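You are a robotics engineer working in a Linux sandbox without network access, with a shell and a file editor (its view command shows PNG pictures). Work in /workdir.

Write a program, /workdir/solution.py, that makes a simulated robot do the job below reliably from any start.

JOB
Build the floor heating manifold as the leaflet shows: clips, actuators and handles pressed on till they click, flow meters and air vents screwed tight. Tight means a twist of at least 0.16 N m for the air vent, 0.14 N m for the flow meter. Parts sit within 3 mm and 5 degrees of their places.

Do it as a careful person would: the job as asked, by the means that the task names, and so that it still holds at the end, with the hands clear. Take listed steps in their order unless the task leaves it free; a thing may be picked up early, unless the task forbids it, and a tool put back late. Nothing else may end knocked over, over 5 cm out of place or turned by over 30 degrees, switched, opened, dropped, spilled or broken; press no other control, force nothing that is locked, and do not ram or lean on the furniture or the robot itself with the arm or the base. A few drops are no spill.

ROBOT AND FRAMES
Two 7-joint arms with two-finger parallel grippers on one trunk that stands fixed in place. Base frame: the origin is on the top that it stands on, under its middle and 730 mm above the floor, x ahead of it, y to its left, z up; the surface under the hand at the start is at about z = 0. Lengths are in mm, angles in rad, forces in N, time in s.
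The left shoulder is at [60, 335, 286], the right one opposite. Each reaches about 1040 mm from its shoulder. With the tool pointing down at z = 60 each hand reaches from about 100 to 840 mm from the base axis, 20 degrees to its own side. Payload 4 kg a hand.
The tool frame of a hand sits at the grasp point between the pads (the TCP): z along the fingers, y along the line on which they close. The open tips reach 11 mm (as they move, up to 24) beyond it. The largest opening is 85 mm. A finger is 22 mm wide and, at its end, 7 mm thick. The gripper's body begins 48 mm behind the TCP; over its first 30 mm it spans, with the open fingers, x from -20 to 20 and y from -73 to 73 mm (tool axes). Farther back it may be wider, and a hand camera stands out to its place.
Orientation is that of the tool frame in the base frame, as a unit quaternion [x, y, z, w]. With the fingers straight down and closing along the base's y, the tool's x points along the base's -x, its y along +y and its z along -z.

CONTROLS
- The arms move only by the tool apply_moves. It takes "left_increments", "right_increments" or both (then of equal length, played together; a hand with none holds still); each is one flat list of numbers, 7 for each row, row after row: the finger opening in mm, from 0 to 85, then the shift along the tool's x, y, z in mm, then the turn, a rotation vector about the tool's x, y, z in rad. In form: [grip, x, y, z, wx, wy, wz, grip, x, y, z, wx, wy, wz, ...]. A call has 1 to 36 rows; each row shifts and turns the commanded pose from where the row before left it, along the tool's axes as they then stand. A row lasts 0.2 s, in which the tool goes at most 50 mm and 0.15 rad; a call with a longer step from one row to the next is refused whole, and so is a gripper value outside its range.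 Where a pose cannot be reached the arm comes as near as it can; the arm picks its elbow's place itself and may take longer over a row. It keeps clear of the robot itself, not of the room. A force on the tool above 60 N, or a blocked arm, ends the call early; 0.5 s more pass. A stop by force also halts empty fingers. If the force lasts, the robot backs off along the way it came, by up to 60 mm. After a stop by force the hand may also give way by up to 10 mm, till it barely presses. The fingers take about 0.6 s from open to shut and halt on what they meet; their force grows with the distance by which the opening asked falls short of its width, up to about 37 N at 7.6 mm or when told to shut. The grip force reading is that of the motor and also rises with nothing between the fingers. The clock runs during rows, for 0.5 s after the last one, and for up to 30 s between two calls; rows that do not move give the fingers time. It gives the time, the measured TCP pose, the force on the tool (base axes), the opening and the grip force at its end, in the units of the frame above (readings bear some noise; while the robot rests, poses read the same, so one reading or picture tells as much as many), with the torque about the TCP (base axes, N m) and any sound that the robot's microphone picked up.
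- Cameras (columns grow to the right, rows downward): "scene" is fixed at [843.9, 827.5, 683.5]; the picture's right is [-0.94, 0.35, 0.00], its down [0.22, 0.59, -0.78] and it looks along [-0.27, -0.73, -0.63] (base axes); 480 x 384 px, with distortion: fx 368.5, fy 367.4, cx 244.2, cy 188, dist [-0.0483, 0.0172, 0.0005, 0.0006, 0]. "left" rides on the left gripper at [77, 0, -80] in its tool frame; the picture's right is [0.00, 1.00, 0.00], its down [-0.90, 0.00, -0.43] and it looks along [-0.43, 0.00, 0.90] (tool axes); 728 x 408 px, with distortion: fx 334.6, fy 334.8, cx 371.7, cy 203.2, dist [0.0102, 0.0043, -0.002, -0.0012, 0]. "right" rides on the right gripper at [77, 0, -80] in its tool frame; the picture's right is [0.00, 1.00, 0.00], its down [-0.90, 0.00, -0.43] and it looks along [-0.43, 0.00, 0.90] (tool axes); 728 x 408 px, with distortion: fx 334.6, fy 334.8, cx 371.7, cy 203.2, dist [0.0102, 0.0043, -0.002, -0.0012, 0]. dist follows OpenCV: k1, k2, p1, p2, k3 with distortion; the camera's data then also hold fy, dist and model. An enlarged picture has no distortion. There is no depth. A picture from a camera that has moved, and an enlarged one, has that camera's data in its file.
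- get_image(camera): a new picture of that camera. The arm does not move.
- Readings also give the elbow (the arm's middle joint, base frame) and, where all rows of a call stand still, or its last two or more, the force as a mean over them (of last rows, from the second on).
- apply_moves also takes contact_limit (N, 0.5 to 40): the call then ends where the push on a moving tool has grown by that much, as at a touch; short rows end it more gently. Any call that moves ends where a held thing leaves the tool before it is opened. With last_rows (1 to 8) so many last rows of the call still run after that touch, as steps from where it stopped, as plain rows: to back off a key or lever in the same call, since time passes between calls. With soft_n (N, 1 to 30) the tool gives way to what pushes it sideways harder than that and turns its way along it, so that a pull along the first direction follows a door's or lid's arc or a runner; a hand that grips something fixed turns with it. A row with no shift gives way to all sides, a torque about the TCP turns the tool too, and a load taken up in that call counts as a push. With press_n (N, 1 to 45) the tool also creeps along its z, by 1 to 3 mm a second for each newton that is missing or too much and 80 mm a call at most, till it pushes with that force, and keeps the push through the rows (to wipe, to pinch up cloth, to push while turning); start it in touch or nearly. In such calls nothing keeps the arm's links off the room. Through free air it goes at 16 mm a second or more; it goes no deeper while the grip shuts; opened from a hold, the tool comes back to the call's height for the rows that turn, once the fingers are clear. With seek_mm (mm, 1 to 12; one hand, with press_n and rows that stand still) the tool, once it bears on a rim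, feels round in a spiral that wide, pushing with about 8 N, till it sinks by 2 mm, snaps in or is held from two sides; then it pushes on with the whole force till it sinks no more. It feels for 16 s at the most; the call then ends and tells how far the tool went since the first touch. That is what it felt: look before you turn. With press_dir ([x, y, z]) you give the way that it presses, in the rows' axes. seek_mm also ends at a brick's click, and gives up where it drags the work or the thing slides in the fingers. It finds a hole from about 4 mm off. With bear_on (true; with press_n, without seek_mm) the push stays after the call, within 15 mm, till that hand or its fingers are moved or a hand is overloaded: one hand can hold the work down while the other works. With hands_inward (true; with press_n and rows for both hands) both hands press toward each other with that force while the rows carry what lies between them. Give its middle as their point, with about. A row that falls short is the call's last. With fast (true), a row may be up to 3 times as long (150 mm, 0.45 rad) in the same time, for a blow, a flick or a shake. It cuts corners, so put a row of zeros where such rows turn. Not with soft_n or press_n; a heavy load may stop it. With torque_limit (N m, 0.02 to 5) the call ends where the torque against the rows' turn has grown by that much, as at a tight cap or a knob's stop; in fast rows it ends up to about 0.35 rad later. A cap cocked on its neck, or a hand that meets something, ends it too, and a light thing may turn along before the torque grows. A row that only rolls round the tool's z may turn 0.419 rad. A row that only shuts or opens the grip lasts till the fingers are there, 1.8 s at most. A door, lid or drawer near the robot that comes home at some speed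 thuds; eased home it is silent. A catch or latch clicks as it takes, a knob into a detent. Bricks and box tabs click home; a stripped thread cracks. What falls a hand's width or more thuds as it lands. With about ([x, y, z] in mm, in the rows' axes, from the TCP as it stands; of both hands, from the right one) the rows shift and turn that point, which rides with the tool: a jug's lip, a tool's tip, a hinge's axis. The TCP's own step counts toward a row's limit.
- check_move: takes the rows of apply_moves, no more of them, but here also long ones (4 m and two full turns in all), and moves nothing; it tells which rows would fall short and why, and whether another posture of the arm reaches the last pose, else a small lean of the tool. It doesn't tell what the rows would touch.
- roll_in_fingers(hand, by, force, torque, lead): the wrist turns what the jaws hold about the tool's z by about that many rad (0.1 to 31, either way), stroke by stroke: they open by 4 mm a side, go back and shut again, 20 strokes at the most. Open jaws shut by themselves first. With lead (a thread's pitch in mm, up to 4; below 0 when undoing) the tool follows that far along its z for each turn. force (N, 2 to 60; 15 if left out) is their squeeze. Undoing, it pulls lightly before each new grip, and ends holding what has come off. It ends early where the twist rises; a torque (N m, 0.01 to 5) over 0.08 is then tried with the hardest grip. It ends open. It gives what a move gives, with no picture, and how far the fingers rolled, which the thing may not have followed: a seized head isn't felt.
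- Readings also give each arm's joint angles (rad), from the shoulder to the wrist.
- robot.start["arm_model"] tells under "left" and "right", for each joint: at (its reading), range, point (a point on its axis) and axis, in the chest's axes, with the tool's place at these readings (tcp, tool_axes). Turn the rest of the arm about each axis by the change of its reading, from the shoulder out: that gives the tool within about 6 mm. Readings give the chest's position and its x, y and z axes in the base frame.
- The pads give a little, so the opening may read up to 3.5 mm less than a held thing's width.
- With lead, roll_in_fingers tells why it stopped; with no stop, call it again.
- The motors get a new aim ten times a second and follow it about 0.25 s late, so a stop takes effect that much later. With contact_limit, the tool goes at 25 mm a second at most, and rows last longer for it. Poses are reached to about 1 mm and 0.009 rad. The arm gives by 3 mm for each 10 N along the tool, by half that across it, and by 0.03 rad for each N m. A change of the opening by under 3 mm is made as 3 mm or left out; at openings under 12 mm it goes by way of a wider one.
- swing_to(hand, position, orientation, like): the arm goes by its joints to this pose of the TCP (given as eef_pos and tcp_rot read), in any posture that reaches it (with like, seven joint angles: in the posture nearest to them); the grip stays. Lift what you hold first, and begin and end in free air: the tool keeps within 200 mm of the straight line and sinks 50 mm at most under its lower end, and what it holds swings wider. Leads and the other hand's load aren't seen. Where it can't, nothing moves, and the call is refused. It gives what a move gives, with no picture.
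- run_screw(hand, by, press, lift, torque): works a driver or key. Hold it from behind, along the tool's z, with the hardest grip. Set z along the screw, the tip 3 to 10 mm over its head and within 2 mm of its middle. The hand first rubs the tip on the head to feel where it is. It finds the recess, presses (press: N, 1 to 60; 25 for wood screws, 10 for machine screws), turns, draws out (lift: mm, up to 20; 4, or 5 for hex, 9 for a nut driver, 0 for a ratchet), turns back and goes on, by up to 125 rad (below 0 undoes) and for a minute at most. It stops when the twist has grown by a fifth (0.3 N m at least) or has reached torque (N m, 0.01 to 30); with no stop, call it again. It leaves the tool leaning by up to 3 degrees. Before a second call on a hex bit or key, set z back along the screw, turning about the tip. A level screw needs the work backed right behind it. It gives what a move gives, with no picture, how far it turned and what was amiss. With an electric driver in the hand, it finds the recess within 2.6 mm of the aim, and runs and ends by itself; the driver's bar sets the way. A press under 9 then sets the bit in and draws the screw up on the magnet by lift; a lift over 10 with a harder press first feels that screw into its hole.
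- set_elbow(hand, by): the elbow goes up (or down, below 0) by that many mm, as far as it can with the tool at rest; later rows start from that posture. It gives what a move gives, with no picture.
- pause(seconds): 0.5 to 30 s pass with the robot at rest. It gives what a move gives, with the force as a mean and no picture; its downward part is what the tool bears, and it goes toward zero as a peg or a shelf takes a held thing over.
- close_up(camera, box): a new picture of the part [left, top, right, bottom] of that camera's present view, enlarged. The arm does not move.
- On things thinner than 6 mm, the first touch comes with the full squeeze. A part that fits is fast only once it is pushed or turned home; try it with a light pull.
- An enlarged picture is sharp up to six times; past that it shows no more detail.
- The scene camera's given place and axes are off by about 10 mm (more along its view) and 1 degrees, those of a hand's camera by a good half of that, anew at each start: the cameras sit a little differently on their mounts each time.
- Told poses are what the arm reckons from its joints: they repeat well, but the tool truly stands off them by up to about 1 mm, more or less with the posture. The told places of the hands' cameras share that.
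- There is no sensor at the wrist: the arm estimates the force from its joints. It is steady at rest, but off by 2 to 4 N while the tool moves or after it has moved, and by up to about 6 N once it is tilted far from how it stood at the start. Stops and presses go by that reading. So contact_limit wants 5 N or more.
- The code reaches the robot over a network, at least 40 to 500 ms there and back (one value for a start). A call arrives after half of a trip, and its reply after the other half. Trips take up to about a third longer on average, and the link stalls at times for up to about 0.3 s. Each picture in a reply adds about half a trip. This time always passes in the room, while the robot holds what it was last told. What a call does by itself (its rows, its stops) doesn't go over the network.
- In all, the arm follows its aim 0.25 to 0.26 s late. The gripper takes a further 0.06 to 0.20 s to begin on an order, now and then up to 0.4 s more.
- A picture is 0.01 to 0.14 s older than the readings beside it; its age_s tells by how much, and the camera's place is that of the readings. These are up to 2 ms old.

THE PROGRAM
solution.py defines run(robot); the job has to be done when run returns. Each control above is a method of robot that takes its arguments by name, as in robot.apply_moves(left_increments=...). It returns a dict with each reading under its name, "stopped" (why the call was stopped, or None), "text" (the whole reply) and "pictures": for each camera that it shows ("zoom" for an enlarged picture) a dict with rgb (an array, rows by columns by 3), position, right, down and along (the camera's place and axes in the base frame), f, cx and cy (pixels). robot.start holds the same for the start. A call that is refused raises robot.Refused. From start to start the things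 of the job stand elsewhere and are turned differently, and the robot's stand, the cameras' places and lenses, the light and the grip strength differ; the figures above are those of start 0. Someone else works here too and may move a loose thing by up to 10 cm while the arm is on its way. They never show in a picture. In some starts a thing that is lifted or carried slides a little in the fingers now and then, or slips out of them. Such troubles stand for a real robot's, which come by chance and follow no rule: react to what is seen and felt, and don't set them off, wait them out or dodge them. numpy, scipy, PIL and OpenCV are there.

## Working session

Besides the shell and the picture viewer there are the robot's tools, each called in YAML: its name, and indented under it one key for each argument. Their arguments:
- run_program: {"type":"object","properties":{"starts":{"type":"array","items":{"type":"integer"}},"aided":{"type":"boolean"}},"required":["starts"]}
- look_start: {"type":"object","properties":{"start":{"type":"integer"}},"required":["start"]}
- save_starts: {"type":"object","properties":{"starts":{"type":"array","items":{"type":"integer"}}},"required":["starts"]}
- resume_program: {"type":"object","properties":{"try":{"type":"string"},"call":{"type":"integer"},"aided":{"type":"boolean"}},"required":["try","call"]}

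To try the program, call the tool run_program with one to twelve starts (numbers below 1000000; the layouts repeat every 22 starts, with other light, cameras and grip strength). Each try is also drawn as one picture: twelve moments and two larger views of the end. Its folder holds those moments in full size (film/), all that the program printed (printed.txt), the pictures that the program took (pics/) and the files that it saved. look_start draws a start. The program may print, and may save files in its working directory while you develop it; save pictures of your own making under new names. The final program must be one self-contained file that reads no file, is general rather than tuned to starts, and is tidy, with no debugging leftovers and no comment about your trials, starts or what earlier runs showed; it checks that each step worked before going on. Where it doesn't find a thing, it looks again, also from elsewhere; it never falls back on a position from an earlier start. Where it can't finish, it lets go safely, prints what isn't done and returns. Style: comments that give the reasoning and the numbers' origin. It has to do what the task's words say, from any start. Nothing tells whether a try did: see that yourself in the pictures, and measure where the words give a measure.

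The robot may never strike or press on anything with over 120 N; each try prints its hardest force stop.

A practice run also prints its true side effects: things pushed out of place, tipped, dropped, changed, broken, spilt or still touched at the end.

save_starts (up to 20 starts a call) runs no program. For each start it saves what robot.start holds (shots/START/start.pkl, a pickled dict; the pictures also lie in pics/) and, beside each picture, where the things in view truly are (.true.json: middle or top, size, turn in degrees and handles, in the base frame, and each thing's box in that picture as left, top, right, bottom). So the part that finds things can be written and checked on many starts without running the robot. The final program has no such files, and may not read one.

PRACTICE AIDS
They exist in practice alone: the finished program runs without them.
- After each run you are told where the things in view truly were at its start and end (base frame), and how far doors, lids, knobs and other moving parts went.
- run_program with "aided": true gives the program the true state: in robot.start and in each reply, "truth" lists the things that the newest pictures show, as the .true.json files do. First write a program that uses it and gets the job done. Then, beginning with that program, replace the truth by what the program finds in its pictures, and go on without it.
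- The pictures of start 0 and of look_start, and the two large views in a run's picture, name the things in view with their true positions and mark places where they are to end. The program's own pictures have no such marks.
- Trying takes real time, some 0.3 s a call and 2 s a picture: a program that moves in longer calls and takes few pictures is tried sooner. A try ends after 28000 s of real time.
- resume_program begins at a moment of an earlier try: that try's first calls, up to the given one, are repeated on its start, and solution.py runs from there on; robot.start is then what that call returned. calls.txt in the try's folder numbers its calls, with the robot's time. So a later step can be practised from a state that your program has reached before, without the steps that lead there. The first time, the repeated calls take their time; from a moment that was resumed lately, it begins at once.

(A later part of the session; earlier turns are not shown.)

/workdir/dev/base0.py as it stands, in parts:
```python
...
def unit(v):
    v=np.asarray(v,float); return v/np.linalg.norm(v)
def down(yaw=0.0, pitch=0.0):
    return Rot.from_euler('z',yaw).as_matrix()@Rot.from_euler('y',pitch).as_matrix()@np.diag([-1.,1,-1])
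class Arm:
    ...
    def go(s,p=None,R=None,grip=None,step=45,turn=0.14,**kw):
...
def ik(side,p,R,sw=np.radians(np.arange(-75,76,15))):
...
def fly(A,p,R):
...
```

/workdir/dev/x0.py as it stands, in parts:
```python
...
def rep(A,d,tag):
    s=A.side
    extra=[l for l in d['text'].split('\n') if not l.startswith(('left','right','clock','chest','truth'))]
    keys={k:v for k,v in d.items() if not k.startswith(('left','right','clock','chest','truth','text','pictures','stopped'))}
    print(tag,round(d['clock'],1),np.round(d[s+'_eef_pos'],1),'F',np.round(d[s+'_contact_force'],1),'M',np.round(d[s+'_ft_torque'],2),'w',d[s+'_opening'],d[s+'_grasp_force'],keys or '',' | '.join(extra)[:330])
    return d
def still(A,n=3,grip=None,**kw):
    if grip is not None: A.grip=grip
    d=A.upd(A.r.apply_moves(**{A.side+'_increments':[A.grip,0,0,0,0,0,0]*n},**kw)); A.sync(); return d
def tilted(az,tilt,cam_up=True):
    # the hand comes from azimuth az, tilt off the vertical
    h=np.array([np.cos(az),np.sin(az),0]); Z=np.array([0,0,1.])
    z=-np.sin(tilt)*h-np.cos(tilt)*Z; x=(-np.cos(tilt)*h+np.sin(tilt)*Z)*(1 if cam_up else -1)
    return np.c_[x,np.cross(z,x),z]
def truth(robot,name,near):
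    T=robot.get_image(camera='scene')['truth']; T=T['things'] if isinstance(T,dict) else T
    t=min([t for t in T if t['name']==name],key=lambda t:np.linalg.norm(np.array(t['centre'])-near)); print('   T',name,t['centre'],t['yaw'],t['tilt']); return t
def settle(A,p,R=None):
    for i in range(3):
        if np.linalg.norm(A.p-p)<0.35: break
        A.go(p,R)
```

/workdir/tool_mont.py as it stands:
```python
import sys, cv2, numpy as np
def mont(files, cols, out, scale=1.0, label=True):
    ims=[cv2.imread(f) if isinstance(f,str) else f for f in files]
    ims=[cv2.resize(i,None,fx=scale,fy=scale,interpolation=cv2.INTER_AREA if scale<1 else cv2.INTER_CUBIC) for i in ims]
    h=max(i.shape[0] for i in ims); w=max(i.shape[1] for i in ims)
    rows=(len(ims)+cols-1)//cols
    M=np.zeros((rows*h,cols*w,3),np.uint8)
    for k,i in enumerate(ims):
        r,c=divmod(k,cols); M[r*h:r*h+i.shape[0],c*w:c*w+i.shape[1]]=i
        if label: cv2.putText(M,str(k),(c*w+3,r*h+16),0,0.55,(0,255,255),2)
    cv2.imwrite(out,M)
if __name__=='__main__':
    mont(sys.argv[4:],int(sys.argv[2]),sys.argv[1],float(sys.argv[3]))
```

```bash
cd /workdir; d=$(ls -d runs/* | tail -1); echo $d; sed 's/stopped in row \([0-9]*\) .* hand): the force on the tool changed.*/STOP\1/' $d/log.txt; tail -1 $d/calls.txt
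```

```text
runs/012_start0
   T saddle clip [593.0, -297.0, 24.0] -26.0 90
at 148.0 [ 602.4 -301.4   42.4] F [ 2.1 -2.9  2.7] M [ 0.43 -0.01  0.01] w 66.5 0.0  
shut 149.7 [ 602.5 -301.3   42.7] F [ 1.9 -2.9  2.6] M [ 0.44 -0.01 -0.01] w 49.7 36.4  
no ik [520, -290, 130]
set 160.2 [ 535.1 -291.3   61.5] F [-1.1 -2.8 -1.2] M [-0.04 -0.15  0.05] w 49.7 36.8  
rest 161.1 [ 535.4 -291.4   61.8] F [-1.1 -2.8 -1.1] M [-0.04 -0.14  0.05] w 49.7 36.9  
open 162.1 [ 535.4 -291.4   61.8] F [-0.9 -2.5 -1.1] M [-0.06 -0.15  0.04] w 66.5 0.1  
   T saddle clip [545.0, -286.0, 29.0] 178.0 0
shut 176.5 [ 545.2 -285.8   43.2] F [ 0.9 -1.9  1. ] M [0.28 0.   0.07] w 48.5 37.2  
dn 192.1 [406.7 -41.8  85. ] F [ 1.9 -2.4  1.9] M [ 0.33  0.26 -0.03] w 48.5 36.7  STOP18
rest 193.1 [406.7 -41.7  85. ] F [ 2.2 -2.5  1.6] M [ 0.34  0.28 -0.04] w 48.5 36.5  
press 10 194.6 [406.8 -41.7  85. ] F [ 0.3 -4.3  9.8] M [ 0.41  0.34 -0.02] w 48.5 36.6  
press 20 196.2 [406.9 -41.5  84.9] F [-2.3 -6.8 20.3] M [ 0.48  0.44 -0.01] w 48.5 36.6  
press 30 197.7 [406.9 -41.3  84.9] F [-4.4 -9.1 28.7] M [ 0.55  0.5  -0.02] w 48.5 37.0  
press 40 199.3 [407.  -40.7  83.7] F [-6.1 -9.  38.9] M [0.4  0.56 0.02] w 48.5 36.5  
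press 45 200.8 [407.  -39.8  77.9] F [-6.3 -8.8 41. ] M [0.15 0.57 0.09] w 48.5 36.8 {'heard': 'snap'} heard: snap
ease 202.0 [406.5 -40.2  78.7] F [ 1.4 -0.6  3.7] M [ 0.2   0.32 -0.03] w 48.5 36.9 {'heard': 'pop'} heard: pop
open 203.9 [406.6 -40.   78.8] F [ 1.8 -2.1 -0.1] M [ 0.22  0.32 -0.03] w 66.5 0.0  
   T saddle clip [407.0, -41.0, 71.0] 90.0 1
at 222.6 [412.1 270.3  41.1] F [0.8 2.3 1.1] M [-0.21 -0.1   0.24] w 50.4 0.0  
shut 223.7 [412.2 270.1  41.2] F [0.4 1.8 0.8] M [-0.28 -0.06  0.27] w 24.7 36.4  
no ik [470, 330, 130]
set 238.4 [491.1 319.8  60. ] F [-1.1  0.4  0.3] M [-0.07  0.08 -0.09] w 24.7 37.2  
rest 239.3 [491.2 319.4  59.9] F [-0.8 -0.5  0.2] M [ 0.03  0.12 -0.04] w 24.7 36.8  
open 240.3 [491.3 319.4  59.9] F [-0.8 -0.3  0.4] M [ 0.02  0.12 -0.06] w 49.7 0.2  
   T flow meter [532.0, 320.0, 26.0] -64.0 97
131 251.1 s swing_to
```

```bash
cd /workdir; cat >> dev/x0.py <<'EOF'
def Rz(a): return Rot.from_euler('z',a).as_matrix()
def stand(A,robot,p,az,t1,up,w,h_tcp,spot,az2,ground=15):
    R1=tilted(az,t1,up); fly(A,np.array(p)-70*R1[:,2],R1); A.go(np.array(p)-50*R1[:,2],R1,grip=w)
    A.go(p,R1,step=10); rep(A,still(A,1,0),'shut'); A.go(A.p+[0,0,110],step=25)
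    opts=[(min(ik(A.side,np.array([*spot,z]),tilted(a,np.pi/2-t1,not up))[1].max(initial=-1) for z in (45,130)),a) for a in az2+np.linspace(-.6,.6,7)]
    print(np.round(opts,2).T); R2=tilted(max(opts)[1],np.pi/2-t1,not up); fly(A,[*spot,130],R2)
    A.go([*spot,ground+h_tcp+12],R2,step=20); settle(A,np.array([*spot,ground+h_tcp+12]),R2)
    rep(A,A.go([*spot,ground+h_tcp-4],R2,step=2,contact_limit=5),'set %.1f'%(ground+h_tcp)); rep(A,still(A,2),'rest')
    rep(A,still(A,1,w),'open'); A.go(A.p-60*R2[:,2],step=15); A.go(A.p+[0,0,60])
EOF
cat > dev/x1.py <<'EOF'
def run(robot):
    st={'d':robot.start}
    L=Arm(robot,'left',st); R=Arm(robot,'right',st)
    t=truth(robot,'saddle clip',[593,-297,24]); az=np.radians(t['yaw']); zc=np.array([np.cos(az),np.sin(az),0])
    t1=np.radians(25); zt=-np.sin(t1)*zc-np.cos(t1)*np.array([0,0,1.])
    p=np.array(t['centre'])+2*zc+[0,0,-2]-20*zt; p[2]+=2
    h=14+(p-t['centre'])@zc
    stand(R,robot,p,az,t1,False,66,h,[540,-290],-np.pi/2)
    t=truth(robot,'saddle clip',[520,-290,24])
    c=np.array(t['centre']); D=down(np.radians(t['yaw']) if t['yaw']<20 else np.radians(t['yaw'])-np.pi)
    fly(R,[c[0],c[1],130],D); R.go([c[0],c[1],43],D,grip=66,step=15)
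    rep(R,still(R,1,0),'shut'); R.go(R.p+[0,0,120],step=25)
    D=down(-np.pi/2); fly(R,[406.3,-42,170],D); R.go([406.3,-42,115],D,step=20); settle(R,np.array([406.3,-42,115]),D)
    rep(R,R.go([406.3,-42,78],D,step=2,contact_limit=6),'dn'); rep(R,still(R,2),'rest')
    for f in (10,20,30,40,45):
        d=rep(R,still(R,5,press_n=f),'press %d'%f)
        if d.get('heard'): break
    rep(R,still(R,3,press_n=2),'ease')
    rep(R,still(R,1,66),'open'); R.go(R.p+[0,0,90]); truth(robot,'saddle clip',[407,-42,70]); truth(robot,'flow bar',[407,-42,70])
    fly(R,[450,-350,300],down(-0.5))
    a=np.array([.98,-.15,0]); az=np.arctan2(a[1],a[0]); t1=np.radians(30); zt=-np.sin(t1)*unit(a)-np.cos(t1)*np.array([0,0,1.])
    c=np.array([421,269,26.]); p=c-16*unit(a)+[0,0,2]-15*zt
    stand(L,robot,p,az,t1,False,50,28+(p-c)@unit(a),[480,330],np.pi/2)
    t=truth(robot,'flow meter',[470,330,43]); robot.get_image(camera='left')
    fly(L,[450,350,300],down(0.5))
EOF
cat > lg.sh <<'EOF'
d=$(ls -d /workdir/runs/* | tail -1); echo $d; sed 's/stopped in row \([0-9]*\) .* hand): the force on the tool changed.*/STOP\1/' $d/log.txt; tail -1 $d/calls.txt
EOF
cat dev/base0.py dev/x0.py dev/x1.py > solution.py
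```

```text
(no output)
```

resume_program:
  try: "010_start0"
  call: 32
  aided: true

```text
start 0: the program ran to its end; ended at 157 s after 54 calls; force stops 0; side effects: none; picture: runs/013_start0/film.png
truly, at the start (base frame, mm): flow bar middle [582.0, 40.0, 52.0], turned 90.0 degrees; dial thermometer middle [642.0, 383.0, 36.0], turned 90.0 degrees; return bar middle [648.0, 40.0, 52.0], turned 90.0 degrees; dial thermometer middle [642.0, 313.0, 36.0], turned 90.0 degrees; saddle clip middle [623.0, -399.0, 22.0], turned 18.0 degrees; saddle clip middle [692.0, -388.0, 9.0], turned 155.0 degrees; saddle clip middle [593.0, -297.0, 24.0], turned -21.0 degrees; saddle clip middle [672.0, -190.0, 24.0], turned 29.0 degrees; flow meter middle [333.0, 303.0, 11.0], turned 172.0 degrees; flow meter middle [508.0, 519.0, 11.0], turned -48.0 degrees; flow meter middle [421.0, 269.0, 26.0], turned -43.0 degrees; flow meter middle [412.0, 416.0, 26.0], turned -175.0 degrees; air vent middle [554.0, 279.0, 30.0], turned -159.0 degrees; air vent middle [477.0, 402.0, 30.0], turned -158.0 degrees; loop actuator middle [485.0, -222.0, 40.0], turned 90.0 degrees; loop actuator middle [497.0, -413.0, 19.0], turned -87.0 degrees
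truly, at the end (base frame, mm): flow bar middle [406.0, 41.0, 63.0], turned 90.0 degrees; dial thermometer middle [642.0, 383.0, 36.0], turned 90.0 degrees; return bar middle [502.0, 40.0, 63.0], turned 90.0 degrees; dial thermometer middle [642.0, 313.0, 36.0], turned 90.0 degrees; saddle clip middle [623.0, -399.0, 22.0], turned 18.0 degrees; saddle clip middle [692.0, -388.0, 9.0], turned 155.0 degrees; saddle clip middle [406.0, -42.0, 69.0], turned -90.0 degrees; saddle clip middle [672.0, -190.0, 24.0], turned 30.0 degrees; flow meter middle [333.0, 303.0, 11.0], turned 172.0 degrees; flow meter middle [508.0, 519.0, 11.0], turned -48.0 degrees; flow meter middle [400.0, 314.0, 26.0], turned 38.0 degrees; flow meter middle [412.0, 416.0, 26.0], turned -175.0 degrees; air vent middle [554.0, 279.0, 30.0], turned -159.0 degrees; air vent middle [477.0, 402.0, 30.0], turned -159.0 degrees; loop actuator middle [485.0, -222.0, 40.0], turned 90.0 degrees; loop actuator middle [497.0, -413.0, 19.0], turned -87.0 degrees
```

```bash
sh /workdir/lg.sh
```

```text
/workdir/runs/013_start0
   T saddle clip [593.0, -297.0, 24.0] -26.0 90
shut 65.3 [ 602.3 -301.    42.1] F [ 1.6 -1.4  4.3] M [ 0.08 -0.08  0.07] w 49.7 36.4  
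[[ 0.42  0.6   0.8   0.86  0.73  0.47  0.23]
 [-2.17 -1.97 -1.77 -1.57 -1.37 -1.17 -0.97]]
set 39.5 81.9 [ 540.1 -290.1   40.9] F [ 0.6 -4.9  2.5] M [-0.07 -0.11  0.16] w 49.7 36.6  STOP7
rest 82.8 [ 540.1 -290.1   40.9] F [ 0.6 -4.9  2.4] M [-0.08 -0.1   0.16] w 49.7 36.4  
open 84.0 [ 540.1 -290.1   40.9] F [ 0.7 -5.   2. ] M [-0.1  -0.11  0.15] w 66.5 0.0  
   T saddle clip [541.0, -272.0, 29.0] -91.0 0
shut 94.0 [ 541.  -272.4   42.8] F [ 1.7 -1.3  2. ] M [ 0.26  0.19 -0.03] w 48.5 35.9  
dn 105.8 [406.4 -41.9  84.1] F [ 0.2 -0.4  4.1] M [0.05 0.08 0.  ] w 48.5 37.5  STOP19
rest 106.7 [406.4 -41.8  84.1] F [ 0.3 -0.3  3.8] M [0.05 0.07 0.  ] w 48.5 36.4  
press 10 108.3 [406.4 -41.5  84. ] F [-1.  -1.2  9.6] M [0.04 0.08 0.  ] w 48.5 36.8  
press 20 109.8 [406.2 -41.5  84. ] F [-3.6 -3.8 20.1] M [0.03 0.11 0.01] w 48.5 36.7  
press 30 111.4 [406.  -41.9  83.3] F [-7.  -5.4 30. ] M [-0.05  0.31  0.04] w 48.5 36.4 {'heard': 'snap'} heard: snap
ease 112.5 [406.  -41.9  83.3] F [-1.6  1.7 -0.3] M [0.05 0.07 0.06] w 48.5 37.1  
open 114.3 [406.  -41.9  83.3] F [ 0.  -0.1  3.8] M [0.04 0.03 0.04] w 66.5 0.1  
   T saddle clip [406.0, -42.0, 69.0] -90.0 0
   T flow bar [407.0, 41.0, 63.0] 90.0 0
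shut 134.2 [421.3 262.   53.4] F [10.2 -9.4 25.1] M [-0.65  0.3   0.45] w 19.2 36.4  
[[0.38 0.57 0.77 0.85 0.67 0.5  0.33]
 [0.97 1.17 1.37 1.57 1.77 1.97 2.17]]
set 34.5 149.1 [480.  330.9  40.3] F [0.7 1.1 0.8] M [ 0.   -0.09 -0.05] w 0.0 28.9  STOP5
rest 150.0 [479.8 330.5  40.5] F [0.4 2.2 1.3] M [ 0.05 -0.11 -0.03] w 0.0 29.5  
open 151.2 [479.9 330.5  40.6] F [1.6 1.9 1.3] M [ 0.03  0.03 -0.18] w 49.7 0.0  
   T flow meter [400.0, 314.0, 26.0] 38.0 97
86 156.8 s swing_to
```

```bash
cd /workdir
python3 -c "
from tool_mont import mont
import cv2
mont([cv2.imread(f'shots/{i}/pics/000_scene.png')[10:350,130:480] for i in range(20)],5,'v/m1.png',0.85)"
```

```text
(no output)
```

View /workdir/v/m1.png

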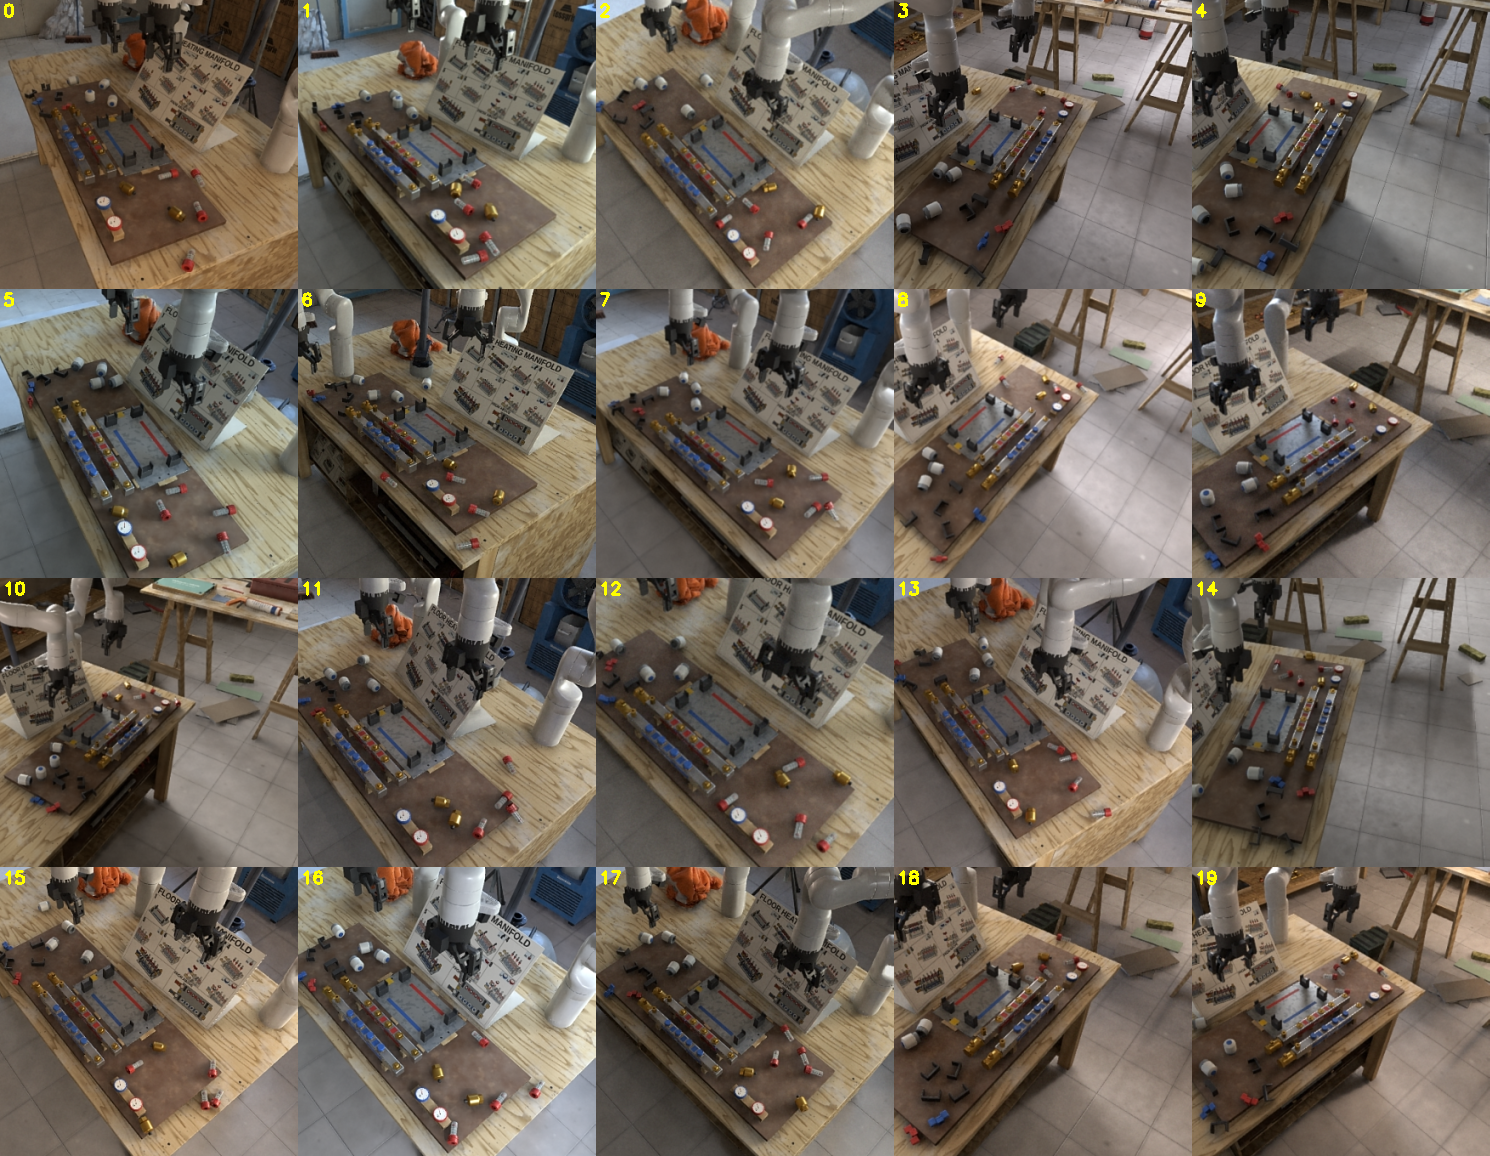

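```bash
cd /workdir; ls runs/012_start0/film runs/012_start0/pics | tr '\n' ' '; python3 -c "
from tool_mont import mont
import cv2,glob
fs=sorted(glob.glob('runs/012_start0/film/*'))
ims=[cv2.imread(f) for f in fs]; print([i.shape for i in ims][:2])
mont([i[60:260,180:380] for i in ims[4:12]],4,'v/m1.png',1.8)"
```

```text
runs/012_start0/film: 00_46s.png 01_58s.png 02_75s.png 03_88s.png 04_100s.png 05_136s.png 06_145s.png 07_164s.png 08_184s.png 09_205s.png 10_238s.png 11_251s.png  runs/012_start0/pics: 099_scene.json 099_scene.png 117_scene.json 117_scene.png 120_right.json 120_right.png 142_scene.json 142_scene.png 160_scene.json 160_scene.png 161_left.json 161_left.png [(400, 640, 3), (400, 640, 3)]
```

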